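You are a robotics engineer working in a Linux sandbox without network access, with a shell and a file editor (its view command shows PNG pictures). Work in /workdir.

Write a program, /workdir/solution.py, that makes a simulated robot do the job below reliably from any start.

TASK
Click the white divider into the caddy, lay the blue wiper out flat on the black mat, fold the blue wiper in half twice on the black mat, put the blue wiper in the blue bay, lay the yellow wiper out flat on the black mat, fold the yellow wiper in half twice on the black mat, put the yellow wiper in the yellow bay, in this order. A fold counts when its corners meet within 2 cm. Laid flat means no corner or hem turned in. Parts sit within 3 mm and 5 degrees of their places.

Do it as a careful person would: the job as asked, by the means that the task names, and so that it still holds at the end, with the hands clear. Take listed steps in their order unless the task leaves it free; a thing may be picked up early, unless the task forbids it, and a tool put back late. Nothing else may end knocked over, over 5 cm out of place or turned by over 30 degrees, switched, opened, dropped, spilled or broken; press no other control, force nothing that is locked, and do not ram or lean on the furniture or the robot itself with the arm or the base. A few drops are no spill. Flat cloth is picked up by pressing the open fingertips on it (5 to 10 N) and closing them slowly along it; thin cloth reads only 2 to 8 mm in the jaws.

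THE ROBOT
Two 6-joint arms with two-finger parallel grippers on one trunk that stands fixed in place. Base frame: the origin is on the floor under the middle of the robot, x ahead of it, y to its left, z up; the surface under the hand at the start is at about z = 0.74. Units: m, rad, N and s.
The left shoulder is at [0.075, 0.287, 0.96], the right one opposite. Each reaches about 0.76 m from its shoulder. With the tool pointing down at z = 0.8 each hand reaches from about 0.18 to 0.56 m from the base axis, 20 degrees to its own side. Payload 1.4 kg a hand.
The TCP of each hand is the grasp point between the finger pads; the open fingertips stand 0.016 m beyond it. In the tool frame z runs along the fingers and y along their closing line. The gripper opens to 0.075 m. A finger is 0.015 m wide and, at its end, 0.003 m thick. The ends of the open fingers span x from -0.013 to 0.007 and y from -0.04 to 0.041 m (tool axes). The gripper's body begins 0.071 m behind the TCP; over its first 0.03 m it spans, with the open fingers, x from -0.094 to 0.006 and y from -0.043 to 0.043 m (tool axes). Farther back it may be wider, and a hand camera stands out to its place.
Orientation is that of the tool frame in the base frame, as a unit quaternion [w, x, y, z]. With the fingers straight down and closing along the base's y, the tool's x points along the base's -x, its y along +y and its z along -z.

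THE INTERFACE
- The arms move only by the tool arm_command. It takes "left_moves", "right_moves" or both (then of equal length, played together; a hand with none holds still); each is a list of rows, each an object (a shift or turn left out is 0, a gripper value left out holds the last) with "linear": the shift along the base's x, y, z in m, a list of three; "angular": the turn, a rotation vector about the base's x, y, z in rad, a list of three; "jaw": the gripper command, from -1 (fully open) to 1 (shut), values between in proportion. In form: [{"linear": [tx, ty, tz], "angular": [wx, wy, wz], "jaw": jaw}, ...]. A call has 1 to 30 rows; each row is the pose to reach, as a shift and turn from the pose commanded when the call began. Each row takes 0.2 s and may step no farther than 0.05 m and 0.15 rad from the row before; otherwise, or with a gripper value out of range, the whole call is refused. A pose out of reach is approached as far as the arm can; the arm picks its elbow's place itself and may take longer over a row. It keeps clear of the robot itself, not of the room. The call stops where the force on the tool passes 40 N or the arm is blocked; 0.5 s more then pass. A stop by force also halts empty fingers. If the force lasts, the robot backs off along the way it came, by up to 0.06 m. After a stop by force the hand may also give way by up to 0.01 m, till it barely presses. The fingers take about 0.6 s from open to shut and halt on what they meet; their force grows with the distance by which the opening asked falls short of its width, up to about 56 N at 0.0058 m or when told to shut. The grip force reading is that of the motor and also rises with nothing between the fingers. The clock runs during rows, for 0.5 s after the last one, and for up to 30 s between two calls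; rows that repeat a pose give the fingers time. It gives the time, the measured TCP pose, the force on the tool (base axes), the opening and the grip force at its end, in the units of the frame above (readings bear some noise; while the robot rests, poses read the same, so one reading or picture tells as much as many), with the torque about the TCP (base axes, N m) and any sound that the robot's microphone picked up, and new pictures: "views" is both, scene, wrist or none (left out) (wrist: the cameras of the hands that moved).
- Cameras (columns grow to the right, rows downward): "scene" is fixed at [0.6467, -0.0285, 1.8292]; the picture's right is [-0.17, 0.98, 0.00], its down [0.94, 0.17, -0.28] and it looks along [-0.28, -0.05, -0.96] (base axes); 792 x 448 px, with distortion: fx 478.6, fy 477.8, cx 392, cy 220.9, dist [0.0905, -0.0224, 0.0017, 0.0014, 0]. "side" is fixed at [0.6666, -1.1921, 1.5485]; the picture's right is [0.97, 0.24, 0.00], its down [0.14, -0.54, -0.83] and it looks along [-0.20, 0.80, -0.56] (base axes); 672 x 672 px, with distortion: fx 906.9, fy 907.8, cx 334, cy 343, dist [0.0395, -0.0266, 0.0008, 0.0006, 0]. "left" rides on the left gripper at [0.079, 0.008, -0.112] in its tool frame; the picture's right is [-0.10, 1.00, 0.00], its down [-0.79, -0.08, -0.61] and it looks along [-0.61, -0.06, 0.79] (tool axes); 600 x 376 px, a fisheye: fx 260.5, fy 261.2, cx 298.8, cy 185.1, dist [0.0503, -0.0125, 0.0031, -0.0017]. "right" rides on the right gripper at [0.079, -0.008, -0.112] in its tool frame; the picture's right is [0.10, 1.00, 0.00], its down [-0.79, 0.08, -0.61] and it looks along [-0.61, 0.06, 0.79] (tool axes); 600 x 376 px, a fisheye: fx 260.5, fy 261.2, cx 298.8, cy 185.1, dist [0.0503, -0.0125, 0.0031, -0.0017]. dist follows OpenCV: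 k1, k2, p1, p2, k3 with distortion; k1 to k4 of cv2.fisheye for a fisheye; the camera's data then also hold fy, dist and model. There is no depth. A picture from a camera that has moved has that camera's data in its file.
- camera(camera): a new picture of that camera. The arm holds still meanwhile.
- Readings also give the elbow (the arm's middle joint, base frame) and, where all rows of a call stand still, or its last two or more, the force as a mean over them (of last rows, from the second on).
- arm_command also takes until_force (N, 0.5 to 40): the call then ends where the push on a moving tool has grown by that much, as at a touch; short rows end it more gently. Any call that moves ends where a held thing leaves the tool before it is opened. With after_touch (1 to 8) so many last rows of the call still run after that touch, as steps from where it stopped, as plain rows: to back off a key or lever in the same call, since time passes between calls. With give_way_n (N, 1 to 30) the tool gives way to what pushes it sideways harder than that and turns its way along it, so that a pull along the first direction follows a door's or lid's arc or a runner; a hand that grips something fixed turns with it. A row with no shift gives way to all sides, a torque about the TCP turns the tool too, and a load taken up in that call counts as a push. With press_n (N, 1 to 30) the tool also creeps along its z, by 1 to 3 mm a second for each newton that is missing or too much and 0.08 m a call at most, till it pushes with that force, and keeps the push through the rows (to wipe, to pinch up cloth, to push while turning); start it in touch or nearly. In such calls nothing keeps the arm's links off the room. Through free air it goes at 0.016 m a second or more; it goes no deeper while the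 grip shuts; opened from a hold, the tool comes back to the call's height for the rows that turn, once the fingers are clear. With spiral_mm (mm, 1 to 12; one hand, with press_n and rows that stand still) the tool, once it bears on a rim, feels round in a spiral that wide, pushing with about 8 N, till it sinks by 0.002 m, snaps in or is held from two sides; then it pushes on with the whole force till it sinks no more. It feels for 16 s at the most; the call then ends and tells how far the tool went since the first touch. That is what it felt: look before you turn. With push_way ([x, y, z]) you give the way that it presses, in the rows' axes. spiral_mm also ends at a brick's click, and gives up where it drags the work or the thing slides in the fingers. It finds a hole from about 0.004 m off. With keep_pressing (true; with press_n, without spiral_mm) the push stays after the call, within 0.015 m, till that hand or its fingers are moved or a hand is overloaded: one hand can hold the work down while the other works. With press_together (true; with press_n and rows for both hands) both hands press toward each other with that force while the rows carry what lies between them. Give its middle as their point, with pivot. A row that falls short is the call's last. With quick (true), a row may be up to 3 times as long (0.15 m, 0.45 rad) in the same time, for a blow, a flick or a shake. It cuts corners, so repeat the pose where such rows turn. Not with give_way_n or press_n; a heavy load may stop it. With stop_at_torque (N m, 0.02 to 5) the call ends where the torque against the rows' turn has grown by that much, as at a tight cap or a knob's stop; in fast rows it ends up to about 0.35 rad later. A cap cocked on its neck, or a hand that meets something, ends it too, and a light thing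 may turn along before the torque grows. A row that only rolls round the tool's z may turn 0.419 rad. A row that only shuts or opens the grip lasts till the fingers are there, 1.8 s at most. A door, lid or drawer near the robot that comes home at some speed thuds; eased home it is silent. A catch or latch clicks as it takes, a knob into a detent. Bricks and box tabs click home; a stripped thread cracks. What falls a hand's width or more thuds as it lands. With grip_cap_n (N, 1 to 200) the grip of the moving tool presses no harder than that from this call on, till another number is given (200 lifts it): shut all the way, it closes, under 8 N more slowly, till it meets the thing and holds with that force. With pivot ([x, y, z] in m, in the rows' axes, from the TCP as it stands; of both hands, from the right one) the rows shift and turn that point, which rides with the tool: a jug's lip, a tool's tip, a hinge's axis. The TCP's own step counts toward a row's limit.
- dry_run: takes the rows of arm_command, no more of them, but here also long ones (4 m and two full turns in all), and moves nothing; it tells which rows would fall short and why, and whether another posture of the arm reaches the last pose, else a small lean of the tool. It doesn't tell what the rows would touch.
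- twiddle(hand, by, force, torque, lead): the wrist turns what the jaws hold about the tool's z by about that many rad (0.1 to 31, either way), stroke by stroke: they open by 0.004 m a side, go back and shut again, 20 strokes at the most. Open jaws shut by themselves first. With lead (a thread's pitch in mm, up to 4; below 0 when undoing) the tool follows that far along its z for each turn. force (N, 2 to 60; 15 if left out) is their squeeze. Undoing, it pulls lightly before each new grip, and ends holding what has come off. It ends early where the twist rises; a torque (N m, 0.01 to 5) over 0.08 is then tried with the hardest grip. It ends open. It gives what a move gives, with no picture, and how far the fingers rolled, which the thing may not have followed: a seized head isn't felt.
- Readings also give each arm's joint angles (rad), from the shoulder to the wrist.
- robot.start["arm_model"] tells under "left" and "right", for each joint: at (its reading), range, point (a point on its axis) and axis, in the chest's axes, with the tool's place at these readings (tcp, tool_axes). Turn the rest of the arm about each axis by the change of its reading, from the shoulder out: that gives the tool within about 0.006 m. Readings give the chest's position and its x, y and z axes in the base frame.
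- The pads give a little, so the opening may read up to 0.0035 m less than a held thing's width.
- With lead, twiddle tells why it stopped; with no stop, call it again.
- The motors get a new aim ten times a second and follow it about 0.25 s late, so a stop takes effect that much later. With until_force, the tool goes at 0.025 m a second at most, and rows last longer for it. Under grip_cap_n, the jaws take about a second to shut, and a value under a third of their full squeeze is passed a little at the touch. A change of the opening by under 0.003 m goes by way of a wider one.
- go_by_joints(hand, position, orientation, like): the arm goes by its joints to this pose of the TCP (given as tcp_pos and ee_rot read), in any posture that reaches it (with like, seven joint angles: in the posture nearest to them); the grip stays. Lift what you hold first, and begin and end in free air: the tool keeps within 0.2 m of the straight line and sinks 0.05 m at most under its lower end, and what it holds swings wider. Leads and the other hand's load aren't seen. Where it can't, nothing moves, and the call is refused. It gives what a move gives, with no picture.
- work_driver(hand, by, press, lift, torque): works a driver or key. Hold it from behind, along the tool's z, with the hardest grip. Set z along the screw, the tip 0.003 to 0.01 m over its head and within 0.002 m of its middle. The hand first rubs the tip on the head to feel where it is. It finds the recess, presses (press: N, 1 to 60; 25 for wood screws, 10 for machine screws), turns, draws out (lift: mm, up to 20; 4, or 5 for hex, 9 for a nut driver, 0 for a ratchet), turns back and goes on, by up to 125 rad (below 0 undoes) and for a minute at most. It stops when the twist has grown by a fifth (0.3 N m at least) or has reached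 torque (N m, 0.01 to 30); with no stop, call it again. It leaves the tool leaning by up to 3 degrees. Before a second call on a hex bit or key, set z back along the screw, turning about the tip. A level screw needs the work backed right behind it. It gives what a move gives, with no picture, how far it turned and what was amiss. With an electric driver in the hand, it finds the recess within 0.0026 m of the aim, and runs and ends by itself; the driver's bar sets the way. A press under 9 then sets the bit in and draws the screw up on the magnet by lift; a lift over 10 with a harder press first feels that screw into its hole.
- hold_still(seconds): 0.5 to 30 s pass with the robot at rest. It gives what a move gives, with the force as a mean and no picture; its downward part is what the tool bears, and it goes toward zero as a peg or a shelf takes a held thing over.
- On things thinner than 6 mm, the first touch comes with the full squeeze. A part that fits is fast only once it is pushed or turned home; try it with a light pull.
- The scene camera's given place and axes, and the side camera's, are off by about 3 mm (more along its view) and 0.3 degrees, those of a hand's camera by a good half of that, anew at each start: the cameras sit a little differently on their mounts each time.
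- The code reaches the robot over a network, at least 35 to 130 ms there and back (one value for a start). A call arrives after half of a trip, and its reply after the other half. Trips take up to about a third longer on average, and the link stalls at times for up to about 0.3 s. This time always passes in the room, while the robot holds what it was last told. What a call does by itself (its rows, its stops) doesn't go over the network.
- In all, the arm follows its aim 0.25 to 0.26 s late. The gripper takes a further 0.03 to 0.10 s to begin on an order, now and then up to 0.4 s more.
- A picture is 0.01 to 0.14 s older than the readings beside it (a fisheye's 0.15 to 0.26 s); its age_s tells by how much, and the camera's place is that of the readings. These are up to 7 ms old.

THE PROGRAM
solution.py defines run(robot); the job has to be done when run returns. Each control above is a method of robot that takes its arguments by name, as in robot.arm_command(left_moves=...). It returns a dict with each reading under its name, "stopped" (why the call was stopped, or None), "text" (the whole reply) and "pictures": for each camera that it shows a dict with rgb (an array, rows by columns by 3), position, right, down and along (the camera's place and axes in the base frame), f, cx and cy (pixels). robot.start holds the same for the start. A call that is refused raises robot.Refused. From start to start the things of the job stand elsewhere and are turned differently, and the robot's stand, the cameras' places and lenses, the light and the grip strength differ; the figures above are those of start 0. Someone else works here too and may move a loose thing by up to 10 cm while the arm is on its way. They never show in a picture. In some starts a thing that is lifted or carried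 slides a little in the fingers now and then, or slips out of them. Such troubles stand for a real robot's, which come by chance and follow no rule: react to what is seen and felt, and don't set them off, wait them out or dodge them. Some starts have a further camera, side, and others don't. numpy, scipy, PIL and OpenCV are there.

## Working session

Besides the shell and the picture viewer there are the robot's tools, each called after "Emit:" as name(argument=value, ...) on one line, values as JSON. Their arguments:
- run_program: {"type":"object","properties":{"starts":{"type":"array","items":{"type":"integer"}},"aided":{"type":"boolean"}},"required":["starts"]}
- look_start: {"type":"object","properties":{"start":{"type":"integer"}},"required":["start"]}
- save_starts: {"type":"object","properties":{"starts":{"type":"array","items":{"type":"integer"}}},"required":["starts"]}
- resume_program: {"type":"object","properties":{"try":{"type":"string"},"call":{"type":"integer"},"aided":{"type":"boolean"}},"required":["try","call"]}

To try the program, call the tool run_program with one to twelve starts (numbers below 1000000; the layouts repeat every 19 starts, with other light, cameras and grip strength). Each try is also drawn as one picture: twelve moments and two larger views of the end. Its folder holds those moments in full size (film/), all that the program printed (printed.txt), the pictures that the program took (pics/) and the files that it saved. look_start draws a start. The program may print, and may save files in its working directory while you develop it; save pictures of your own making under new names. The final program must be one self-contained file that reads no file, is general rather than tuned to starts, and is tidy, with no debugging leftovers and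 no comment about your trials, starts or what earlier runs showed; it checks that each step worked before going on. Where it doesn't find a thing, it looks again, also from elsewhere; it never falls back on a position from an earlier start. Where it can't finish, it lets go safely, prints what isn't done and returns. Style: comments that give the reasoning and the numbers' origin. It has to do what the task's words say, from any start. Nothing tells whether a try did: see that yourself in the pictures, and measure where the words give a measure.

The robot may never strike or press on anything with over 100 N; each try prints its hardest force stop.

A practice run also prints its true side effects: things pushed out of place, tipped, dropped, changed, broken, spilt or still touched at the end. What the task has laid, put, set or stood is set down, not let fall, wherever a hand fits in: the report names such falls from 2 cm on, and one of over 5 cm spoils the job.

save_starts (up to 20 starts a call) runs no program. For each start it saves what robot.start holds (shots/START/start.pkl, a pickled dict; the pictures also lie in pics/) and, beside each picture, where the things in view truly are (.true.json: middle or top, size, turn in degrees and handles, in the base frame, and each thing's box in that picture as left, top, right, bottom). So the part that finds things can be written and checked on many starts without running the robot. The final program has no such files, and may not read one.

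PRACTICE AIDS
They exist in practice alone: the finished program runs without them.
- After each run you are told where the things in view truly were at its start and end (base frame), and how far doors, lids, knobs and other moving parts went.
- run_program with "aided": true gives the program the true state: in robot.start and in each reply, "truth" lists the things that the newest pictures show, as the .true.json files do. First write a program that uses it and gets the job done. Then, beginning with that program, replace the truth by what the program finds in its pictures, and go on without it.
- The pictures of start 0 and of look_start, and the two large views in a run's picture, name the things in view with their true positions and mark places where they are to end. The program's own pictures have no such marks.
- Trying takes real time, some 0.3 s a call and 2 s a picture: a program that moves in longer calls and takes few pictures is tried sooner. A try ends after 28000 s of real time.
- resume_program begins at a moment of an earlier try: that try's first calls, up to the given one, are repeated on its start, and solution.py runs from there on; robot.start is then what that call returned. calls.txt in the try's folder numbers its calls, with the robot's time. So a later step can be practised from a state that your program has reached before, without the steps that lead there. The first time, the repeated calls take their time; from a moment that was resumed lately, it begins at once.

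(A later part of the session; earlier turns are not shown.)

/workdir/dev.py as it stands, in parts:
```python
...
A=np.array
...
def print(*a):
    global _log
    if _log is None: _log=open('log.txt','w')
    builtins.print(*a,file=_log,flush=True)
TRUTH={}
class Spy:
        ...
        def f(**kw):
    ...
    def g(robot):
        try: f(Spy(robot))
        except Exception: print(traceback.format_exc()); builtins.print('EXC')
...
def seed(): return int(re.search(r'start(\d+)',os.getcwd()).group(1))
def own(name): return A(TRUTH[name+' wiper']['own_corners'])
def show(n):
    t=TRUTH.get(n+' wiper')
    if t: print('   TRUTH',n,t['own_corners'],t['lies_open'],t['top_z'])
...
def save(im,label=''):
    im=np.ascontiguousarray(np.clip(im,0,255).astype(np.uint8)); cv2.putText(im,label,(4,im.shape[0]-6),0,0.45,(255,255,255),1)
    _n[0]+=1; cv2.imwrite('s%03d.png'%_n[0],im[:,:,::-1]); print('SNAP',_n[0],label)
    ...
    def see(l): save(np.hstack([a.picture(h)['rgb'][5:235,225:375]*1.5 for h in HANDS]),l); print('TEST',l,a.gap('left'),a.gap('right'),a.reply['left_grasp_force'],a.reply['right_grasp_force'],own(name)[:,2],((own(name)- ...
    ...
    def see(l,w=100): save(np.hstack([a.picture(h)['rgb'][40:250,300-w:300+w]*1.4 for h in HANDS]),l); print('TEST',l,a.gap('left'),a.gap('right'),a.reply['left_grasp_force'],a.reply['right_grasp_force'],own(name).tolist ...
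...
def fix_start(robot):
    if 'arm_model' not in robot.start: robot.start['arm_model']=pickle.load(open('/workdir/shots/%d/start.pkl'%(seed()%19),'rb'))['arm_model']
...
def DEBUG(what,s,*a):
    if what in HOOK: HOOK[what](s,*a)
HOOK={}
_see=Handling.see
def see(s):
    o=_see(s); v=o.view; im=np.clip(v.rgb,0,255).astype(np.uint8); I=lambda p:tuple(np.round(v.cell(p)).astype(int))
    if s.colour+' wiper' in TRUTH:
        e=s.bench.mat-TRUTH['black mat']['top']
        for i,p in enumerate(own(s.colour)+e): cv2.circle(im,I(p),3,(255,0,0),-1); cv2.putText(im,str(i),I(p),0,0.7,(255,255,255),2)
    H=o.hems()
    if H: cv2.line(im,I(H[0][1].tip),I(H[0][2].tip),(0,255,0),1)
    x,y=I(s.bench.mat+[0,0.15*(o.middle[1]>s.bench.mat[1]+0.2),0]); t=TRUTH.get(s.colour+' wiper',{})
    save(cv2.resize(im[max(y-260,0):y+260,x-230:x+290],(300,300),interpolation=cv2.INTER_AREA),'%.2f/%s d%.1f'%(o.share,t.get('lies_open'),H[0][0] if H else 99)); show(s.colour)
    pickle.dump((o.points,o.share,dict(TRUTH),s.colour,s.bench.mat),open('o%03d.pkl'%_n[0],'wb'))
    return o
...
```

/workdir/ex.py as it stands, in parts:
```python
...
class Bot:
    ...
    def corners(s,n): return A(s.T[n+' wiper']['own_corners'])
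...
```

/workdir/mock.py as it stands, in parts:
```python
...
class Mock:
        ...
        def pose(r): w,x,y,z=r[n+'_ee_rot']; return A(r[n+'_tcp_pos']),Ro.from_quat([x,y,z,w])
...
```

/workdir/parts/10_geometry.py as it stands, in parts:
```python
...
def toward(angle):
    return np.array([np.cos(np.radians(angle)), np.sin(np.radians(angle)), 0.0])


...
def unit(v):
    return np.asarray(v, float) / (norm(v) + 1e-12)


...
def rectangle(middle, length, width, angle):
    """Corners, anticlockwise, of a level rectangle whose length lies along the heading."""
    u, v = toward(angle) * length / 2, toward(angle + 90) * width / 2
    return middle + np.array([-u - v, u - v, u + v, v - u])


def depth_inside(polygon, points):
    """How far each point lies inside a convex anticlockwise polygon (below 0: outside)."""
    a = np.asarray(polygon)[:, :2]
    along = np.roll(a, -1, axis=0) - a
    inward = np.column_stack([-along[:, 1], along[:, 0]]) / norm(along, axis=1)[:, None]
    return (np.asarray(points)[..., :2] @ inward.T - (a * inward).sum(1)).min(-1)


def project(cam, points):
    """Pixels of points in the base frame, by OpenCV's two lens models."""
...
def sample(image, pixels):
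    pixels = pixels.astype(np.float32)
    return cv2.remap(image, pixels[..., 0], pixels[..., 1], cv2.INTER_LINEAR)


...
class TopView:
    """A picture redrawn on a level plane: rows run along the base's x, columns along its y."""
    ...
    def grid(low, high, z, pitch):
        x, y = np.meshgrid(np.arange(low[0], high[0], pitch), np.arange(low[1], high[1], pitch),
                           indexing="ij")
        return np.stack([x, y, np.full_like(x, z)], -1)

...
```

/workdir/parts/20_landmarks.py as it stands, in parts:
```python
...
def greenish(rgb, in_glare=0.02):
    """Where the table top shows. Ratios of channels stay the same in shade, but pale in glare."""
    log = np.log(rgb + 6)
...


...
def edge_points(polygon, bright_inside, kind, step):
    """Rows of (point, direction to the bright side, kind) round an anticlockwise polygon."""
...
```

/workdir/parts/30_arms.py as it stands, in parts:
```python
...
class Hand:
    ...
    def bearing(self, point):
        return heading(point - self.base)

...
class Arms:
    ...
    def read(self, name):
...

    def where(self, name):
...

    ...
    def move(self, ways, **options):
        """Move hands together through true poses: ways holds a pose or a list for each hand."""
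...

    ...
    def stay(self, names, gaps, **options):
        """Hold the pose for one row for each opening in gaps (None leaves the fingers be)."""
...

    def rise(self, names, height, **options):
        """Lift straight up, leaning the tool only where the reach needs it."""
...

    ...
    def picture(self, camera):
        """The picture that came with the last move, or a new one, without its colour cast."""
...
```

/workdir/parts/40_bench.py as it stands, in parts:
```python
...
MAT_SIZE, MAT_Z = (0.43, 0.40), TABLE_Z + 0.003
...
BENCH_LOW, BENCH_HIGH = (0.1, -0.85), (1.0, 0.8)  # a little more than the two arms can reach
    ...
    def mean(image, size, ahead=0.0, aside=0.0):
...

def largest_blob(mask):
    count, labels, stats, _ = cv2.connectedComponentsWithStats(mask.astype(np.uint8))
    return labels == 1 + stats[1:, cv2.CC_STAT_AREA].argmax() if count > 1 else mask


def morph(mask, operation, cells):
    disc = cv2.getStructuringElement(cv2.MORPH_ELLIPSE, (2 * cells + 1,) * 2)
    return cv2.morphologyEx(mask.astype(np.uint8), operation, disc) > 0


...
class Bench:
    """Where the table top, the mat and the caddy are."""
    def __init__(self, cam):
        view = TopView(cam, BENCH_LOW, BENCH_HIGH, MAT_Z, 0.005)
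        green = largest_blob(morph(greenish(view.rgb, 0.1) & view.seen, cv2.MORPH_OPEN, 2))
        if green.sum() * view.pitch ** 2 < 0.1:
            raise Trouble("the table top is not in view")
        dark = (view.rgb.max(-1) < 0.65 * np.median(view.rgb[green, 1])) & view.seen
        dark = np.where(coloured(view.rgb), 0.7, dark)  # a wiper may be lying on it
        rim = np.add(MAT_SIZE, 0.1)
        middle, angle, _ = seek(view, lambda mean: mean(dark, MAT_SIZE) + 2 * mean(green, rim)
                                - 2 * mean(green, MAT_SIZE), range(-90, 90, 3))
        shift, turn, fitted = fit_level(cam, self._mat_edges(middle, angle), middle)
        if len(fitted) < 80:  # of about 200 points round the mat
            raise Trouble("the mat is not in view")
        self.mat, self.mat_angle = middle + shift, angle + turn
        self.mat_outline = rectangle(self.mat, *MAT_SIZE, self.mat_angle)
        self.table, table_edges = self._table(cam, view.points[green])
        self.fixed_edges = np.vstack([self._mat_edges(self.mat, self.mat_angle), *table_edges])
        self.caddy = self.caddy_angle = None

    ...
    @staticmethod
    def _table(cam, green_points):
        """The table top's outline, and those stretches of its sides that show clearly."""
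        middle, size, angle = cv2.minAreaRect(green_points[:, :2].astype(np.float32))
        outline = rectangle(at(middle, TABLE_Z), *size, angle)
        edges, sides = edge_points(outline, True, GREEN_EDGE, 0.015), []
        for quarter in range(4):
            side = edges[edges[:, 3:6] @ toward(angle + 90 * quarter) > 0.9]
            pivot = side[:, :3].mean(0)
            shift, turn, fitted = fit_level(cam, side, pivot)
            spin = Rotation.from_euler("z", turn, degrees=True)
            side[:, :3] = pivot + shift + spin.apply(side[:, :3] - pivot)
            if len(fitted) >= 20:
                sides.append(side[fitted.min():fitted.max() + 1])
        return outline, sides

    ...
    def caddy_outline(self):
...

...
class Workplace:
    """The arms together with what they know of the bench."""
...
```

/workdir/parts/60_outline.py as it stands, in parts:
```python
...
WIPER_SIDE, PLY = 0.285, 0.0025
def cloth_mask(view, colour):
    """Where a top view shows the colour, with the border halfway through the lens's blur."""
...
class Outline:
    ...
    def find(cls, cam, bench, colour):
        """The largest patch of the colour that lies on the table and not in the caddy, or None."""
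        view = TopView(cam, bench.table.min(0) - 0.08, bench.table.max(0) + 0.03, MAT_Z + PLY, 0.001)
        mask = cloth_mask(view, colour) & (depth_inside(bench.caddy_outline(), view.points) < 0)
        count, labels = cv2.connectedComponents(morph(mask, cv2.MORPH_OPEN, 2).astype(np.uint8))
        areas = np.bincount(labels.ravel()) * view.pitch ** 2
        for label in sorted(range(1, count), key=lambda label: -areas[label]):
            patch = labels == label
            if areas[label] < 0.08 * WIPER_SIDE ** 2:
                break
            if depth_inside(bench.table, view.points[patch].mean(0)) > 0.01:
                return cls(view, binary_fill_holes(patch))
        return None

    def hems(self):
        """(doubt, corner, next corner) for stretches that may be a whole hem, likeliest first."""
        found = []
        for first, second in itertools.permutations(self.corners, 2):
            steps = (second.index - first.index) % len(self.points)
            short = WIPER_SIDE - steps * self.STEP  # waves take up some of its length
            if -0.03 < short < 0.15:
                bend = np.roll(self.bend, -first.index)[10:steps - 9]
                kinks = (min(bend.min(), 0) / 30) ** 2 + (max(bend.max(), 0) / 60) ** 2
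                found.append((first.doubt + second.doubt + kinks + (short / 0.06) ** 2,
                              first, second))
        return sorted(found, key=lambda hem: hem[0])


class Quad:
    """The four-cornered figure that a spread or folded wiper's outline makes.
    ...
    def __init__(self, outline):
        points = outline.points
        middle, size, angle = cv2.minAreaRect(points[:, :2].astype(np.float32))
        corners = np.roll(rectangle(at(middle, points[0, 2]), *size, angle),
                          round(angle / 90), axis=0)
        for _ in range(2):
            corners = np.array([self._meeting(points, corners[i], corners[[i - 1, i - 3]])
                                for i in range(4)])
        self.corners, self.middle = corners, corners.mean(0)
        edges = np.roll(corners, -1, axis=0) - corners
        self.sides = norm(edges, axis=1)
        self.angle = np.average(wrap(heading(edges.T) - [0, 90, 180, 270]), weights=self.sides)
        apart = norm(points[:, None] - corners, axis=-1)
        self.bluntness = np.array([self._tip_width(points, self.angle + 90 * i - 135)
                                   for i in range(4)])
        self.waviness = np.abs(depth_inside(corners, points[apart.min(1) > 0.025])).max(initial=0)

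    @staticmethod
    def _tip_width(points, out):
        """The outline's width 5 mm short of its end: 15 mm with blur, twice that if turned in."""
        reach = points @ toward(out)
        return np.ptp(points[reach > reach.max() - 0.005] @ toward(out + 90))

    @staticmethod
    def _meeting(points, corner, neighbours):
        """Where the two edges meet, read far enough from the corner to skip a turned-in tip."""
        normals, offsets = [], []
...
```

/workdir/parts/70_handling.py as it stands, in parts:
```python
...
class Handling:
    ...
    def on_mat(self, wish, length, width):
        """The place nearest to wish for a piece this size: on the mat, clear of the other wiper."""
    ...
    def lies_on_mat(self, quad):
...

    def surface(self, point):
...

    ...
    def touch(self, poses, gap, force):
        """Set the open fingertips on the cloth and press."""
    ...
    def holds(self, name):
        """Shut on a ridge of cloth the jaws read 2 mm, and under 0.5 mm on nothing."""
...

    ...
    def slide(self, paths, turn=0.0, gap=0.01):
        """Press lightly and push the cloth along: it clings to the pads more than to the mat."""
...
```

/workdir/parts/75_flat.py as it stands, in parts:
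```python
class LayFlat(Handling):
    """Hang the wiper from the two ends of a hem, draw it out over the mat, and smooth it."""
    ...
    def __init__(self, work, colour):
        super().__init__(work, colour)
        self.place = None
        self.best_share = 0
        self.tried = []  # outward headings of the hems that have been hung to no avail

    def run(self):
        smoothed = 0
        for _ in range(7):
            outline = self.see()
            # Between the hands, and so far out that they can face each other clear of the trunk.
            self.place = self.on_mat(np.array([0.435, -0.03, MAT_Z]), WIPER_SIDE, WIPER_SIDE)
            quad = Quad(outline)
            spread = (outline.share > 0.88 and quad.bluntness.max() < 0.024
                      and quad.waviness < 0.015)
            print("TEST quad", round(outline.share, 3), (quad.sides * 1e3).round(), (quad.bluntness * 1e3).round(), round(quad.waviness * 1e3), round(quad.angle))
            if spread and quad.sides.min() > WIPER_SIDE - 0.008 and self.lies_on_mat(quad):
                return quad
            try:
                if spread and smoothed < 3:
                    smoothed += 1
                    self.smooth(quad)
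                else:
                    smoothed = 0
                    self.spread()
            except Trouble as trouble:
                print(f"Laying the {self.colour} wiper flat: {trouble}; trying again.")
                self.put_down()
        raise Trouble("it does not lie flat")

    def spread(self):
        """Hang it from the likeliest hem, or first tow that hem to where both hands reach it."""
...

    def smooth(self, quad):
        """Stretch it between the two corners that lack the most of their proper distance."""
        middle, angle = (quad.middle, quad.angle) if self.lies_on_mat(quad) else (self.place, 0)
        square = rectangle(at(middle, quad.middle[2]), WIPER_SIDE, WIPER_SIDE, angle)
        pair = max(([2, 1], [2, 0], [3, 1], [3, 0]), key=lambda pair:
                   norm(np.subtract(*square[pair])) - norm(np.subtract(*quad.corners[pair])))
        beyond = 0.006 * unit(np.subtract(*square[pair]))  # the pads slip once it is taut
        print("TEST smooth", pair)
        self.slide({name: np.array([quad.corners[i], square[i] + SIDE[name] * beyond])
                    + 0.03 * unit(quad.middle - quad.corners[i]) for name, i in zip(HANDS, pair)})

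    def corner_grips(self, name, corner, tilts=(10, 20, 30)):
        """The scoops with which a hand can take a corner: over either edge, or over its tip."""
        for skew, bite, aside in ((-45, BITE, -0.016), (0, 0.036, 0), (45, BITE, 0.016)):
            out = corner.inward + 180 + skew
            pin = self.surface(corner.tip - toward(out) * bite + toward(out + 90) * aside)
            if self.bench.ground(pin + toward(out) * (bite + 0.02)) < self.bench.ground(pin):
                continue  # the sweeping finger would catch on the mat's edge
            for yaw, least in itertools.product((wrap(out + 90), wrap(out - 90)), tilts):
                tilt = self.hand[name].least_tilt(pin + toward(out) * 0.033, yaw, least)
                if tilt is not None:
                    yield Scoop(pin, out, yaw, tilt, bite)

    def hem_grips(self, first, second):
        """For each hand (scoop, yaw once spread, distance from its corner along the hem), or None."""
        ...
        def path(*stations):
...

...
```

View /workdir/tmp/a.png

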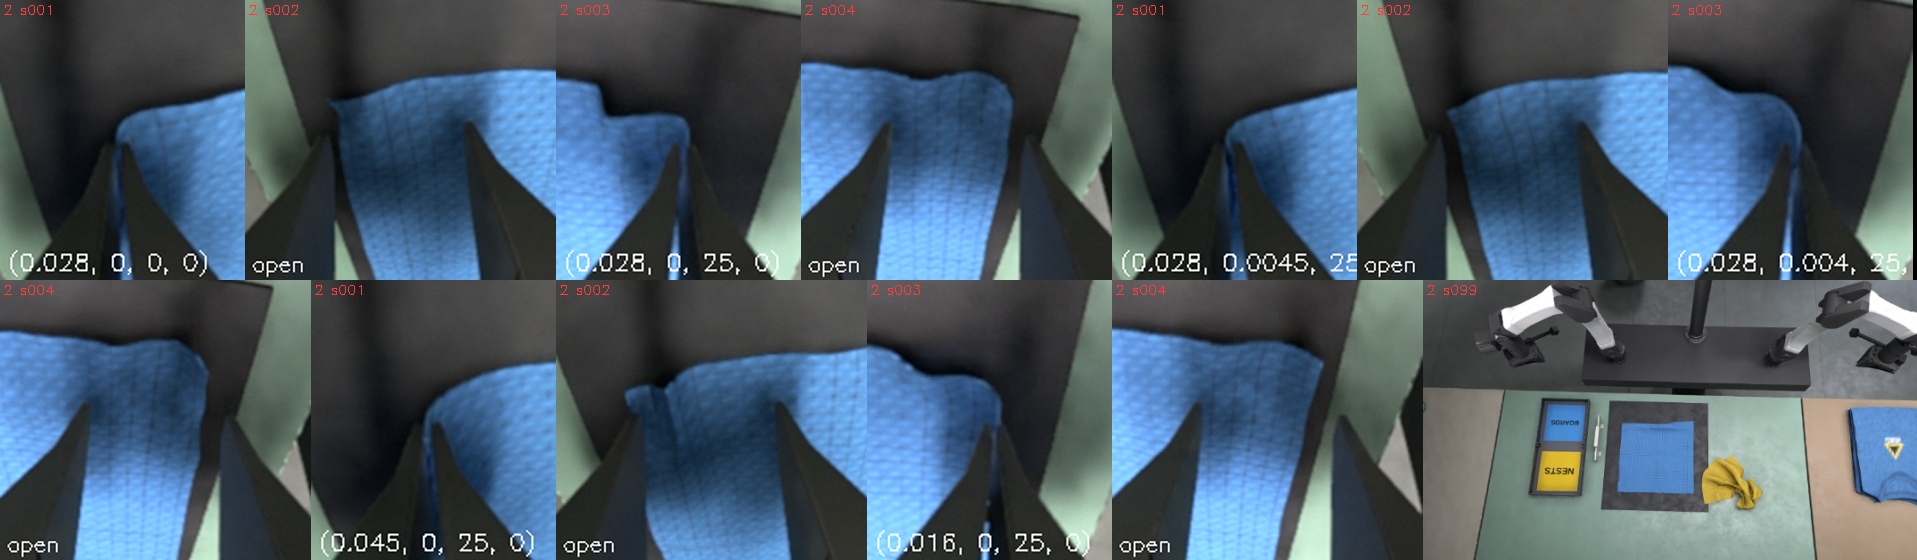

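```bash
cd /workdir && grep -A6 "^def greenish\|^def coloured" parts/20_landmarks.py; cat lib0.py | head -32 | cut -c1-200; cat > t9.py <<'E'
import sys; sys.path.insert(0,'/workdir')
from dev import *; from builtins import print
import json
def load(f):
    j=json.load(open(f[:-4]+'.json')); c={k:(A(v) if isinstance(v,list) else v) for k,v in j.items()}; c['rgb']=cv2.imread(f)[:,:,::-1].astype(np.float32); c['clear']=np.ones(c['rgb'].shape[:2],bool); return c
if __name__=='__main__':
  print(json.load(open('/workdir/runs/070_start41/pics/001_scene.json')).keys())
E
python3 t9.py
```

```text
def greenish(rgb, in_glare=0.02):
    """Where the table top shows. Ratios of channels stay the same in shade, but pale in glare."""
    log = np.log(rgb + 6)
    green = log[..., 1] - (log[..., 0] + log[..., 2]) / 2  # table about 0.2, grey things 0
    least = np.interp(rgb[..., 1], [130, 200], [0.08, in_glare])
    return (green > least) & (np.abs(log[..., 0] - log[..., 2] + 0.08) < 0.42)

--
def coloured(rgb):
    """Where something is strongly blue or yellow."""
    return np.abs(np.log((rgb[..., 0] + 6) / (rgb[..., 2] + 6))) > 0.55


def edge_points(polygon, bright_inside, kind, step):
    """Rows of (point, direction to the bright side, kind) round an anticlockwise polygon."""
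import pickle, json, numpy as np, cv2
def load(s):
    d=pickle.load(open(f'/workdir/shots/{s}/start.pkl','rb'))
    t={x['name']:x for x in json.load(open(f'/workdir/shots/{s}/pics/000_scene.true.json'))['things']}
    return d,t
def project(c,P):
    P=np.asarray(P,float); d=P-np.asarray(c['position'])
    x=d@np.asarray(c['right']);y=d@np.asarray(c['down']);z=d@np.asarray(c['along'])
    k=np.asarray(c.get('dist',np.zeros(5)))
    if c.get('model')=='fisheye':
        r=np.hypot(x,y)+1e-12; th=np.arctan2(r,z); t2=th*th
        td=th*(1+t2*(k[0]+t2*(k[1]+t2*(k[2]+t2*k[3]))))
        u=x/r*td; v=y/r*td
    else:
        a=x/z;b=y/z;r2=a*a+b*b; s=1+r2*(k[0]+r2*(k[1]+r2*k[4]))
        u=a*s+2*k[2]*a*b+k[3]*(r2+2*a*a); v=b*s+k[2]*(r2+2*b*b)+2*k[3]*a*b
    return np.stack([c['f']*u+c['cx'],c.get('fy',c['f'])*v+c['cy']],-1)
def topview(c,x0,x1,y0,y1,z,res):
    xs=np.arange(x0,x1,res); ys=np.arange(y0,y1,res)
    X,Y=np.meshgrid(xs,ys,indexing='ij')
    uv=project(c,np.stack([X,Y,X*0+z],-1)).astype(np.float32)
    return cv2.remap(c['rgb'],uv[...,0],uv[...,1],cv2.INTER_CUBIC)
def loadpic(path):
    c=json.load(open(path[:-4]+'.json')); c['rgb']=cv2.imread(path)[:,:,::-1].copy(); return c
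def sheet(ims,n,path,labels=None):
    h=max(i.shape[0] for i in ims); w=max(i.shape[1] for i in ims)
    out=np.zeros((h*((len(ims)+n-1)//n),w*n,3),np.uint8)
    for k,i in enumerate(ims):
        i=np.ascontiguousarray(i).copy()
        if labels is not None: cv2.putText(i,str(labels[k]),(4,18),0,0.55,(255,60,60),2)
        out[(k//n)*h:(k//n)*h+i.shape[0],(k%n)*w:(k%n)*w+i.shape[1]]=i
    cv2.imwrite(path,out[:,:,::-1])Traceback (most recent call last):
  File "/workdir/t9.py", line 7, in <module>
    print(json.load(open('/workdir/runs/070_start41/pics/001_scene.json')).keys())
                    ~~~~^^^^^^^^^^^^^^^^^^^^^^^^^^^^^^^^^^^^^^^^^^^^^^^^^
FileNotFoundError: [Errno 2] No such file or directory: '/workdir/runs/070_start41/pics/001_scene.json'
```

```bash
cd /workdir && cat > t9.py <<'E'
import sys; sys.path.insert(0,'/workdir')
from dev import *; from builtins import print
import json
def load(f):
    j=json.load(open(f[:-4]+'.json')); c={k:(A(v) if isinstance(v,list) else v) for k,v in j.items()}; c['rgb']=cv2.imread(f)[:,:,::-1].astype(np.float32); c['clear']=np.ones(c['rgb'].shape[:2],bool); return c
def untint(c,b):
    seen=sample(c['rgb'],project(c,TopView.grid(b.mat-.14,b.mat+.14,MAT_Z,.005))); g=seen[(seen.min(-1)>25)&(seen.min(-1)>.7*seen.max(-1))]
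    return dict(c,rgb=c['rgb']*np.float32(g.mean()/g.mean(0))) if len(g)>400 else c
if __name__=='__main__':
  o=[]
  for d in sorted(glob.glob('/workdir/runs/06[478]*')+glob.glob('/workdir/runs/070*')+glob.glob('/workdir/runs/055*')):
    c=load(sorted(glob.glob(d+'/pics/*scene.png'))[1]); b=Bench(c); b=Bench(untint(c,b))
    e=np.r_[(b.table.min(0)-b.mat)[:2]-[-.25,-.62],(b.table.max(0)-b.mat)[:2]-[.464,.572]]
    if abs(e).max()>0.04: print(d[14:],e.round(2))
  print('done')
E
python3 t9.py
```

```text
055_start29 [-0.01 -0.01  0.07  0.  ]
055_start31 [-0.22 -0.1   0.03  0.14]
055_start34 [-0.   -0.    0.06 -0.  ]
064_start19 [-0.01 -0.01  0.05  0.01]
064_start21 [-0.   -0.   -0.04 -0.  ]
064_start26 [-0.09 -0.04 -0.13  0.05]
067_start40 [-0.16 -0.07 -0.09  0.08]
067_start41 [-0.04 -0.02 -0.07  0.02]
067_start51 [-0.01 -0.01 -0.07  0.01]
068_start40 [-0.16 -0.07 -0.09  0.08]
068_start41 [-0.04 -0.02 -0.07  0.02]
068_start51 [-0.01 -0.01 -0.07  0.01]
068_start75 [-0.02 -0.02 -0.13  0.01]
070_start41 [-0.   -0.01 -0.07 -0.44]
done
```

```bash
cd /workdir && python3 - <<'E'
p='parts/40_bench.py'; s=open(p).read()
s=s.replace('''        green = largest_blob(morph(greenish(view.rgb, 0.1) & view.seen, cv2.MORPH_OPEN, 2))
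''','''        green = morph(greenish(view.rgb, 0.06) & view.seen, cv2.MORPH_OPEN, 2)
''')
s=s.replace("self._table(cam, view.points[green])","self._table(cam, view.points, green)")
a=s.index("    def _table("); b=s.index("        edges, sides = edge_points(outline")
s=s[:a]+'''    def _table(cam, points, green):
        """The outline of the table that the robot faces, and those of its sides that show."""
        spans = [values[counts > 0.25 * counts.max()][[0, -1]] for values, counts in
                 ((points[:, 0, 0], green.sum(1)), (points[0, :, 1], green.sum(0)))]
        outline = rectangle(at(np.mean(spans, 1), TABLE_Z), *np.ptp(spans, axis=1), 0)
'''+s[b:]
s=s.replace("toward(angle + 90 * quarter)","toward(90 * quarter)")
a=s.index("def largest_blob"); b=s.index("def morph")
s=s[:a]+s[b:]
open(p,'w').write(s)
p='parts/60_outline.py'; s=open(p).read()
a=s.index('        """The largest patch of the colour'); b=s.index("    def hems(")
s=s[:a]+'''        """The wiper-sized patch of the colour nearest to the mat, outside the caddy, or None."""
        low, high = BENCH_LOW, BENCH_HIGH
        for pitch in (0.003, 0.001):
            view = TopView(cam, low, high, MAT_Z + PLY, pitch)
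            mask = cloth_mask(view, colour) & (depth_inside(bench.caddy_outline(), view.points) < 0)
            _, labels = cv2.connectedComponents(morph(mask, cv2.MORPH_OPEN, 2).astype(np.uint8))
            shares = np.bincount(labels.ravel())[1:] * (pitch / WIPER_SIDE) ** 2
            sized = 1 + np.flatnonzero((shares > 0.08) & (shares < 1.2))
            distances = [norm(view.points[labels == label].mean(0) - bench.mat) for label in sized]
            if min(distances, default=1) > 0.6:  # beyond that, it is somebody else's cloth
                return None
            patch = labels == sized[np.argmin(distances)]
            low, high = view.points[patch].min(0) - 0.06, view.points[patch].max(0) + 0.06
        return cls(view, binary_fill_holes(patch))

'''+s[b:]
open(p,'w').write(s)
s=open('dev.py').read()
s=s.replace("o=_see(s); v=o.view; im=","o=_see(s); m=s.bench.mat+[0,0.15*(o.middle[1]>s.bench.mat[1]+0.2),0]; v=TopView(LAST[0],m-[.26,.23,0],m+[.26,.29,0],o.view.z,.001); im=")
s=s.replace("save(cv2.resize(im[max(y-260,0):y+260,x-230:x+290],","save(cv2.resize(im,")
s+='''
LAST=[None]; _ov=Workplace.overview
def ov(s): LAST[0]=_ov(s); return LAST[0]
Workplace.overview=ov
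'''
open('dev.py','w').write(s)
E
grep -n largest_blob parts/*; python3 t9.py
```

```text
055_start33 [-0.   -0.   -0.04  0.  ]
055_start34 [-0.   -0.    0.06 -0.  ]
064_start21 [ 0.   -0.   -0.06 -0.  ]
064_start26 [ 0.   -0.   -0.16  0.  ]
067_start39 [ 0.   -0.01 -0.05 -0.  ]
067_start40 [-0.   -0.01 -0.13  0.  ]
067_start41 [-0.   -0.01 -0.08  0.  ]
067_start51 [ 0.   -0.01 -0.1   0.  ]
068_start40 [-0.   -0.01 -0.13  0.  ]
068_start41 [-0.   -0.01 -0.08  0.  ]
068_start51 [ 0.   -0.01 -0.1   0.  ]
068_start57 [-0.   -0.   -0.06  0.  ]
068_start75 [ 0.   -0.   -0.15  0.  ]
070_start41 [-0.   -0.   -0.08  0.  ]
done
```

```bash
cd /workdir && python3 - <<'E'
p='parts/75_flat.py'; s=open(p).read()
a=s.index("    def smooth("); b=s.index("    def corner_grips")
s=s[:a]+'''    def smooth(self, quad):
        """Stroke out both ends of a diagonal, one after the other, while the other hand holds."""
        self.diagonals.reverse()
        tips = dict(zip(HANDS, quad.tips[self.diagonals[0]]))
        along = unit(tips["left"] - tips["right"])
        slack = max(WIPER_SIDE * 2 ** 0.5 - norm(tips["left"] - tips["right"]), 0)
        poses = {}
        for name, tip in tips.items():
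            out = SIDE[name] * along
            turn = self.hand[name].pose(tip + 0.02 * out, self.hand[name].bearing(tip), 5)[1]
            poses[name] = self.surface(tip - 0.06 * out), turn
        print("TEST smooth", self.diagonals[0], round(slack * 1e3))
        self.touch(poses, 0.006, 9)
        for name in HANDS:
            self.arms.stay([name], [None] * 5, press_n=2)
            tip, turn = self.arms.where(name)
            self.arms.move({name: (tip + SIDE[name] * along * (0.046 + slack / 2), turn)},
                           speed=0.04, press_n=2, rest=1)
            DEBUG("stroked", self, name)
            if name == HANDS[0]:
                self.arms.stay([name], [None] * 5, press_n=9)
        self.arms.rise(HANDS, HOVER)

'''+s[b:]
s=s.replace("        self.best_share = 0\n","        self.best_share = 0\n        self.diagonals = [[2, 0], [3, 1]]\n")
open(p,'w').write(s)
p='parts/60_outline.py'; s=open(p).read()
a=s.index("        self.bluntness ="); b=s.index("        self.waviness")
s=s[:a]+'''        outs = np.array([toward(self.angle + 90 * i - 135) for i in range(4)])
        reach, aside = points @ outs.T, points @ np.cross(UP, outs).T
        self.tips = points[reach.argmax(0)]
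        # The outline's width 5 mm short of each tip: 15 mm with blur, twice that if turned in.
        self.bluntness = np.ma.array(aside, mask=reach < reach.max(0) - 0.005).ptp(0).filled()
'''+s[b:]
a=s.index("    @staticmethod\n    def _tip_width"); b=s.index("    @staticmethod\n    def _meeting")
s=s[:a]+s[b:]
open(p,'w').write(s)
s=open('dev.py').read()
s+='''
def sides(col,l=''):
    C=own(col); print('TEST',l,'sides',(norm((C-np.roll(C,-1,0))[:,:2],axis=1)*1e3).round(),'diag',(norm((C[:2]-C[2:])[:,:2],axis=1)*1e3).round(),'z',((C[:,2]-.744)*1e3).round(),C.mean(0)[:2].round(3),TRUTH[col+' wiper']['lies_open'],TRUTH[col+' wiper']['top_z'])
'''
open('dev.py','w').write(s)
E
cat > solution.py <<'E'
import sys; sys.path.insert(0,'/workdir')
from dev import *
@guard
def run(robot):
    fix_start(robot); w=Workplace(robot); col='blue' if seed()<57 else 'yellow'; f=LayFlat(w,col); a=w.arms
    def st(s,h): save(a.picture(h)['rgb'][70:230,230:370]*1.4,h); sides(col,h); print('TEST F',a.reply['left_force'],a.reply['right_force'])
    HOOK['stroked']=st
    for k in range(2): q=Quad(f.see()); sides(col); f.smooth(q)
    f.see(); sides(col)
E
python3 mock.py 3 0.45,-0.1,0.27,0.28,5 | tail -3
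```

```text
TEST F [0.1, 0.1, 0.5] [0.7, 0.2, 0.4]
TEST  sides [270. 280. 270. 280.] diag [389. 389.] z [1. 1. 1. 1.] [ 0.45 -0.1 ] 0.3 0.804
mock done 6s
```

Emit:
resume_program(try="069_start51", call=54, aided=true)

```text
start 51: the program ran to its end; ended at 197 s after 27 calls; force stops 0; side effects: none; picture: runs/074_start51/film.png
truly, at the start (base frame, m): white divider middle [0.445, -0.379, 0.771], turned -2.0 degrees; blue wiper middle [0.338, 0.187, 0.762], its own corners [[0.276, 0.274, 0.741], [0.312, 0.191, 0.741], [0.335, 0.076, 0.744], [0.413, 0.261, 0.743]], 30% lying open; black mat top [0.47, -0.14, 0.743], turned -90.0 degrees; blue bay top [0.356, -0.51, 0.744], turned -90.0 degrees; yellow wiper middle [0.592, 0.119, 0.759], its own corners [[0.548, 0.188, 0.741], [0.638, 0.135, 0.741], [0.677, 0.041, 0.744], [0.482, 0.132, 0.741]], 33% lying open; yellow bay top [0.544, -0.51, 0.744], turned -90.0 degrees; wiper caddy middle [0.45, -0.51, 0.758], turned -90.0 degrees
truly, at the end (base frame, m): white divider middle [0.445, -0.379, 0.771], turned -2.0 degrees; blue wiper middle [0.438, -0.135, 0.746], its own corners [[0.296, -0.02, 0.746], [0.303, -0.269, 0.744], [0.553, -0.278, 0.745], [0.57, -0.003, 0.744]], 87% lying open; black mat top [0.47, -0.14, 0.743], turned -90.0 degrees; blue bay top [0.356, -0.51, 0.744], turned -90.0 degrees; yellow wiper middle [0.592, 0.119, 0.759], its own corners [[0.548, 0.188, 0.741], [0.638, 0.135, 0.741], [0.677, 0.041, 0.744], [0.482, 0.132, 0.741]], 33% lying open; yellow bay top [0.544, -0.51, 0.744], turned -90.0 degrees; wiper caddy middle [0.45, -0.51, 0.758], turned -90.0 degrees; folded blue t-shirt middle [0.452, 0.751, 0.769], turned -89.0 degrees; folded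 blue t-shirt middle [0.46, 0.742, 0.749], turned -91.0 degrees
```

Emit:
resume_program(try="068_start57", call=82, aided=true)

```text
start 57: the program ran to its end; ended at 286 s after 27 calls; force stops 0; side effects: none; picture: runs/075_start57/film.png
truly, at the start (base frame, m): white divider middle [0.473, -0.329, 0.771], turned -3.0 degrees; blue wiper middle [0.311, 0.233, 0.759], its own corners [[0.251, 0.325, 0.741], [0.273, 0.221, 0.741], [0.31, 0.146, 0.741], [0.39, 0.306, 0.743]], 31% lying open; black mat top [0.47, -0.09, 0.743], turned -90.0 degrees; blue bay top [0.356, -0.46, 0.744], turned -90.0 degrees; yellow wiper middle [0.608, 0.206, 0.757], its own corners [[0.574, 0.253, 0.741], [0.655, 0.202, 0.741], [0.692, 0.13, 0.741], [0.486, 0.208, 0.741]], 33% lying open; yellow bay top [0.544, -0.46, 0.744], turned -90.0 degrees; wiper caddy middle [0.45, -0.46, 0.758], turned -90.0 degrees
truly, at the end (base frame, m): white divider middle [0.473, -0.329, 0.771], turned -3.0 degrees; blue wiper middle [0.311, 0.233, 0.759], its own corners [[0.251, 0.325, 0.741], [0.273, 0.221, 0.741], [0.311, 0.145, 0.741], [0.39, 0.306, 0.743]], 32% lying open; black mat top [0.47, -0.09, 0.743], turned -90.0 degrees; blue bay top [0.356, -0.46, 0.744], turned -90.0 degrees; yellow wiper middle [0.484, -0.004, 0.745], its own corners [[0.357, 0.127, 0.75], [0.635, 0.124, 0.747], [0.588, -0.15, 0.744], [0.367, -0.125, 0.744]], 87% lying open; yellow bay top [0.544, -0.46, 0.744], turned -90.0 degrees; wiper caddy middle [0.45, -0.46, 0.758], turned -90.0 degrees; folded blue t-shirt middle [0.452, 0.801, 0.769], turned -89.0 degrees; folded blue t-shirt middle [0.46, 0.792, 0.749], turned -91.0 degrees
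```

Emit:
resume_program(try="068_start41", call=43, aided=true)

```text
start 41: the program ran to its end; ended at 188 s after 26 calls; force stops 0; side effects: none; picture: runs/076_start41/film.png
truly, at the start (base frame, m): white divider middle [0.37, -0.37, 0.771], turned 0.0 degrees; blue wiper middle [0.247, 0.204, 0.76], its own corners [[0.194, 0.272, 0.741], [0.202, 0.175, 0.741], [0.285, 0.087, 0.741], [0.32, 0.271, 0.743]], 30% lying open; black mat top [0.42, -0.14, 0.743], turned -90.0 degrees; blue bay top [0.306, -0.51, 0.744], turned -90.0 degrees; yellow wiper middle [0.544, 0.17, 0.757], its own corners [[0.505, 0.233, 0.741], [0.6, 0.185, 0.741], [0.614, 0.068, 0.748], [0.411, 0.177, 0.741]], 36% lying open; yellow bay top [0.494, -0.51, 0.744], turned -90.0 degrees; wiper caddy middle [0.4, -0.51, 0.758], turned -90.0 degrees
truly, at the end (base frame, m): white divider middle [0.37, -0.37, 0.771], turned 0.0 degrees; blue wiper middle [0.445, -0.102, 0.745], its own corners [[0.309, 0.011, 0.745], [0.298, -0.228, 0.744], [0.564, -0.243, 0.744], [0.592, 0.037, 0.748]], 87% lying open; black mat top [0.42, -0.14, 0.743], turned -90.0 degrees; blue bay top [0.306, -0.51, 0.744], turned -90.0 degrees; yellow wiper middle [0.541, 0.164, 0.757], its own corners [[0.505, 0.233, 0.741], [0.6, 0.185, 0.741], [0.606, 0.046, 0.744], [0.417, 0.152, 0.741]], 37% lying open; yellow bay top [0.494, -0.51, 0.744], turned -90.0 degrees; wiper caddy middle [0.4, -0.51, 0.758], turned -90.0 degrees; folded blue t-shirt middle [0.402, 0.751, 0.769], turned -89.0 degrees; folded blue t-shirt middle [0.41, 0.742, 0.749], turned -91.0 degrees
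```

```bash
cd /workdir && ./lg '07[456]' 280 'Error|>>|TEST'
```

```text
16:36:24
== 074_start51 81 196.5 s
sides [284. 263. 268. 276.] diag [395. 376.] z [0. 0. 2. 0.] [ 0.413 -0.177] 0.97 0.758
smooth [3, 1] 13
left sides [280. 271. 272. 279.] diag [411. 367.] z [0. 0. 2. 0.] [ 0.408 -0.171] 0.95 0.756
F [1.8, -0.1, 6.1] [0.7, -0.2, 10.0]
right sides [275. 266. 264. 274.] diag [414. 346.] z [11.  0.  2.  0.] [ 0.412 -0.176] 0.87 0.758
F [2.4, -2.3, 5.5] [-5.1, 1.2, 2.5]
sides [281. 265. 261. 276.] diag [407. 357.] z [2. 0. 0. 0.] [ 0.402 -0.163] 0.92 0.755
smooth [2, 0] 49
left sides [282. 271. 272. 268.] diag [374. 400.] z [3. 0. 2. 0.] [ 0.424 -0.148] 0.93 0.754
F [0.3, -5.2, 5.4] [0.0, 1.0, 8.8]
>> right hand out of reach, approached as far as the arm can: row 9 (row 9: the arm would meet the robot's body; short by 0.003 m and 0.0 rad)
right sides [270. 266. 264. 267.] diag [342. 409.] z [2. 0. 1. 0.] [ 0.419 -0.156] 0.83 0.758
F [-6.1, 0.4, 8.5] [5.7, 5.5, 7.3]
sides [249. 250. 276. 275.] diag [364. 377.] z [2. 0. 1. 0.] [ 0.43  -0.143] 0.87 0.767
== 075_start57 109 285.6 s
sides [275. 269. 244. 261.] diag [392. 348.] z [ 7. 21.  1.  0.] [ 0.453 -0.041] 0.96 0.765
smooth [3, 1] 17
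left sides [277. 266. 240. 261.] diag [412. 319.] z [-2. 13.  5.  0.] [ 0.447 -0.027] 0.87 0.762
F [3.1, -3.9, 4.1] [0.8, -0.2, 10.1]
right sides [277. 261. 238. 259.] diag [417. 306.] z [-3. 12.  0.  0.] [ 0.449 -0.03 ] 0.83 0.757
F [2.9, -3.4, 10.5] [-5.4, 3.1, 2.8]
sides [268. 264. 241. 246.] diag [403. 311.] z [ 4. 12.  0.  0.] [ 0.452 -0.034] 0.85 0.756
smooth [2, 0] 77
left sides [277. 269. 245. 256.] diag [366. 375.] z [6. 2. 1. 0.] [ 0.479 -0.011] 0.9 0.756
F [-6.0, -0.7, 3.3] [0.3, 0.2, 10.4]
right sides [274. 271. 239. 254.] diag [340. 391.] z [ 7. -2.  0.  0.] [ 0.472 -0.018] 0.84 0.76
F [-6.0, -0.8, 10.3] [4.8, 4.9, 5.3]
sides [278. 278. 222. 252.] diag [361. 366.] z [6. 3. 0. 0.] [ 0.487 -0.006] 0.87 0.757
== 076_start41 69 188.1 s
sides [285. 255. 285. 287.] diag [404. 382.] z [0. 0. 0. 6.] [ 0.434 -0.14 ] 0.97 0.759
smooth [3, 1] 3
left sides [283. 250. 278. 285.] diag [421. 350.] z [0. 0. 0. 6.] [ 0.427 -0.131] 0.89 0.758
F [3.3, -3.7, 5.6] [-1.3, 0.0, 10.1]
right sides [280. 257. 267. 284.] diag [426. 337.] z [ 0.  0. 14.  5.] [ 0.428 -0.134] 0.84 0.758
F [2.5, -2.6, 11.2] [-4.9, 1.5, 2.2]
sides [284. 237. 261. 285.] diag [410. 340.] z [0. 0. 0. 5.] [ 0.423 -0.126] 0.86 0.763
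smooth [2, 0] 55
left sides [278. 254. 279. 285.] diag [381. 394.] z [2. 0. 0. 0.] [ 0.445 -0.108] 0.92 0.762
F [-1.9, -0.2, 3.1] [-0.5, -0.9, 9.9]
right sides [269. 247. 271. 279.] diag [344. 407.] z [2. 0. 0. 0.] [ 0.439 -0.12 ] 0.84 0.759
F [-1.3, -2.7, 11.1] [5.1, 5.3, 5.5]
sides [239. 266. 281. 284.] diag [360. 396.] z [1. 0. 0. 4.] [ 0.441 -0.106] 0.87 0.764
```

View /workdir/tmp/a.png

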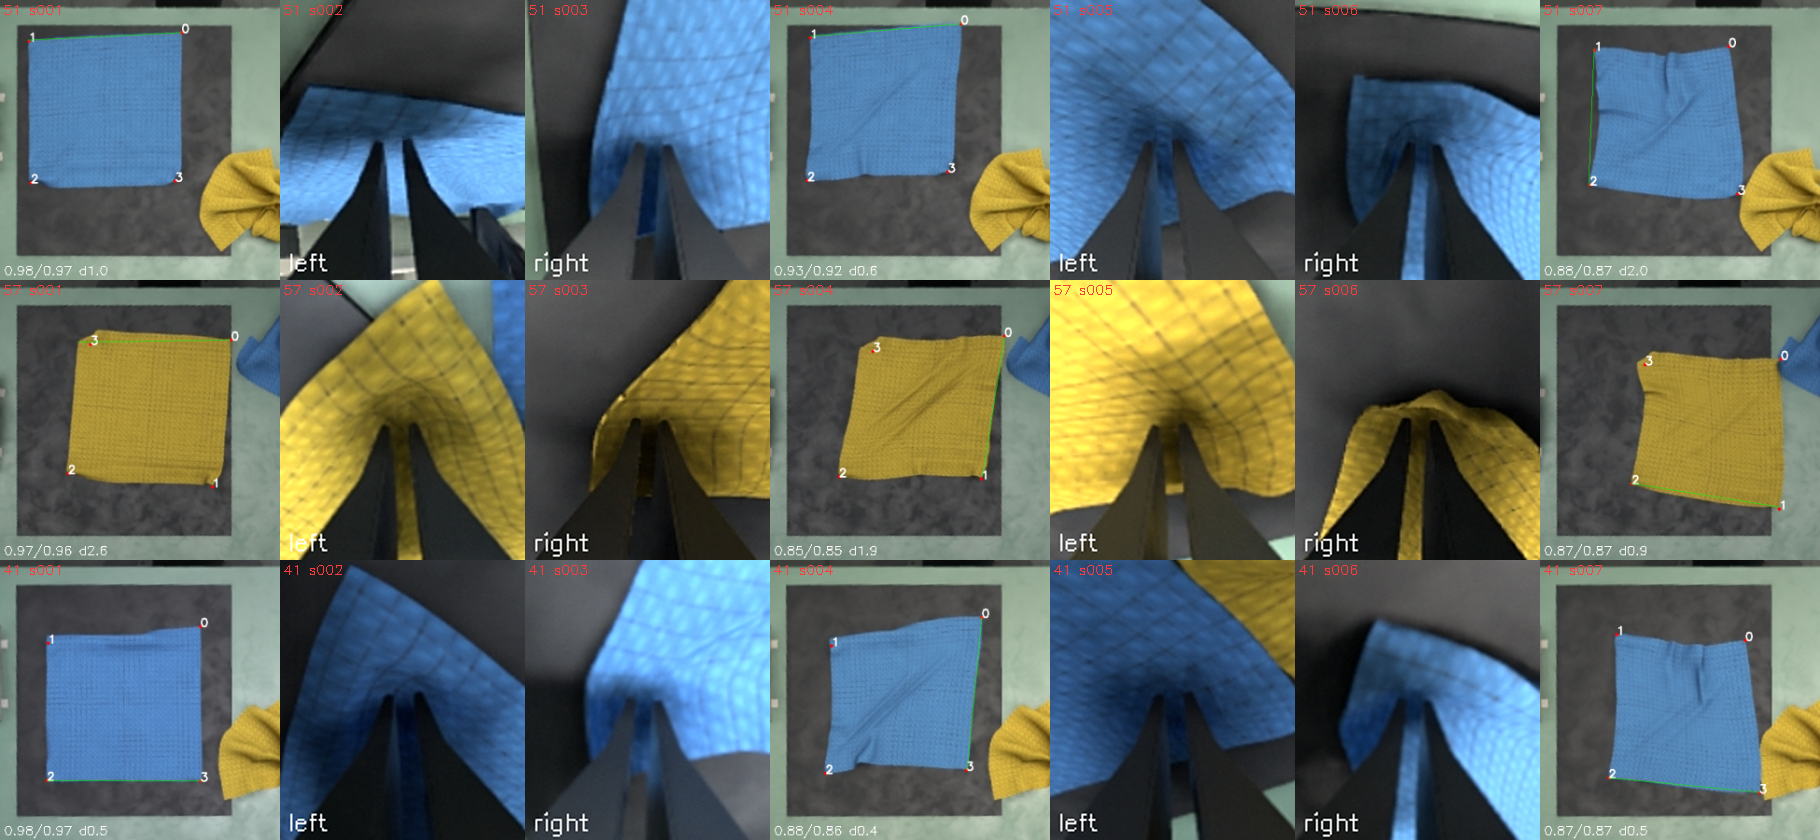

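```bash
cd /workdir && python3 - <<'E'
p='parts/75_flat.py'; s=open(p).read()
a=s.index("    def smooth("); b=s.index("    def corner_grips")
s=s[:a]+'''    def smooth(self, quad):
        """Slide the two corners that lack the most of their proper distance to their places."""
        middle, angle = (quad.middle, quad.angle) if self.lies_on_mat(quad) else (self.place, 0)
        # Only a little oversize: pulled harder on the bias, the weave would shear to a rhombus.
        square = rectangle(at(middle, quad.middle[2]), *[WIPER_SIDE + 0.005] * 2, angle)
        pair = max(([2, 1], [2, 0], [3, 1], [3, 0]), key=lambda pair:
                   norm(np.subtract(*square[pair])) - norm(np.subtract(*quad.corners[pair])))
        print("TEST smooth", pair)
        self.slide({name: np.array([quad.corners[i], square[i]])
                    + 0.03 * unit(quad.middle - quad.corners[i]) for name, i in zip(HANDS, pair)})

'''+s[b:]
s=s.replace("        self.diagonals = [[2, 0], [3, 1]]\n","")
a=s.index("        smoothed = 0\n"); b=s.index("            except Trouble as trouble")
s=s[:a]+'''        unsmoothed = None
        for _ in range(12):
            outline = self.see()
            # Between the hands, and so far out that they can face each other clear of the trunk.
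            self.place = self.on_mat(np.array([0.435, -0.03, MAT_Z]), WIPER_SIDE, WIPER_SIDE)
            quad = Quad(outline)
            slack = WIPER_SIDE - quad.sides.min()
            opened = outline.share > 0.9 and quad.bluntness.max() < 0.024 and quad.waviness < 0.015
            print("TEST quad", round(outline.share, 3), (quad.sides * 1e3).round(), (quad.bluntness * 1e3).round(), round(quad.waviness * 1e3), round(quad.angle))
            if opened and slack < 0.009 and self.lies_on_mat(quad):
                return
            try:
                # Slack that smoothing doesn't lessen is a pleat or a hem turned in.
                if opened and (unsmoothed is None or slack < unsmoothed - 0.003):
                    unsmoothed = slack
                    self.smooth(quad)
                else:
                    unsmoothed = None
                    self.spread()
'''+s[b:]
open(p,'w').write(s)
E
for d in $(grep -l "d_foldE(" runs/*/solution.py | cut -d/ -f2); do echo == $d; grep -o "d_foldE(.*" runs/$d/solution.py | cut -c1-100; grep -E "TEST (hang|half|free)" runs/$d/log.txt | cut -c1-170; done | head -24; grep -E "TRUTH|pairs" runs/039_start2/log.txt | head -3
```

```text
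== 029_start2
d_foldE(a,name)
== 030_start2
d_foldE(a,name,gap=0.045,hold=0.002,mg=0.025,me=0.014,tilt=29)
TEST hang 0.0043 0.0021 17.6 46.8 [[0.35, -0.102, 0.744], [0.253, -0.036, 0.926], [0.335, -0.141, 1.019], [0.329, -0.153, 0.776]]
TEST half 0.0043 0.0021 17.7 46.6 [[0.361, -0.102, 0.747], [0.426, -0.053, 0.767], [0.5, -0.132, 0.853], [0.383, -0.155, 0.747]]
TEST free spread 91 [[0, 0, 0], [77, 17, 0], [38, -20, 13], [19, -53, -2]] top 0.773
```

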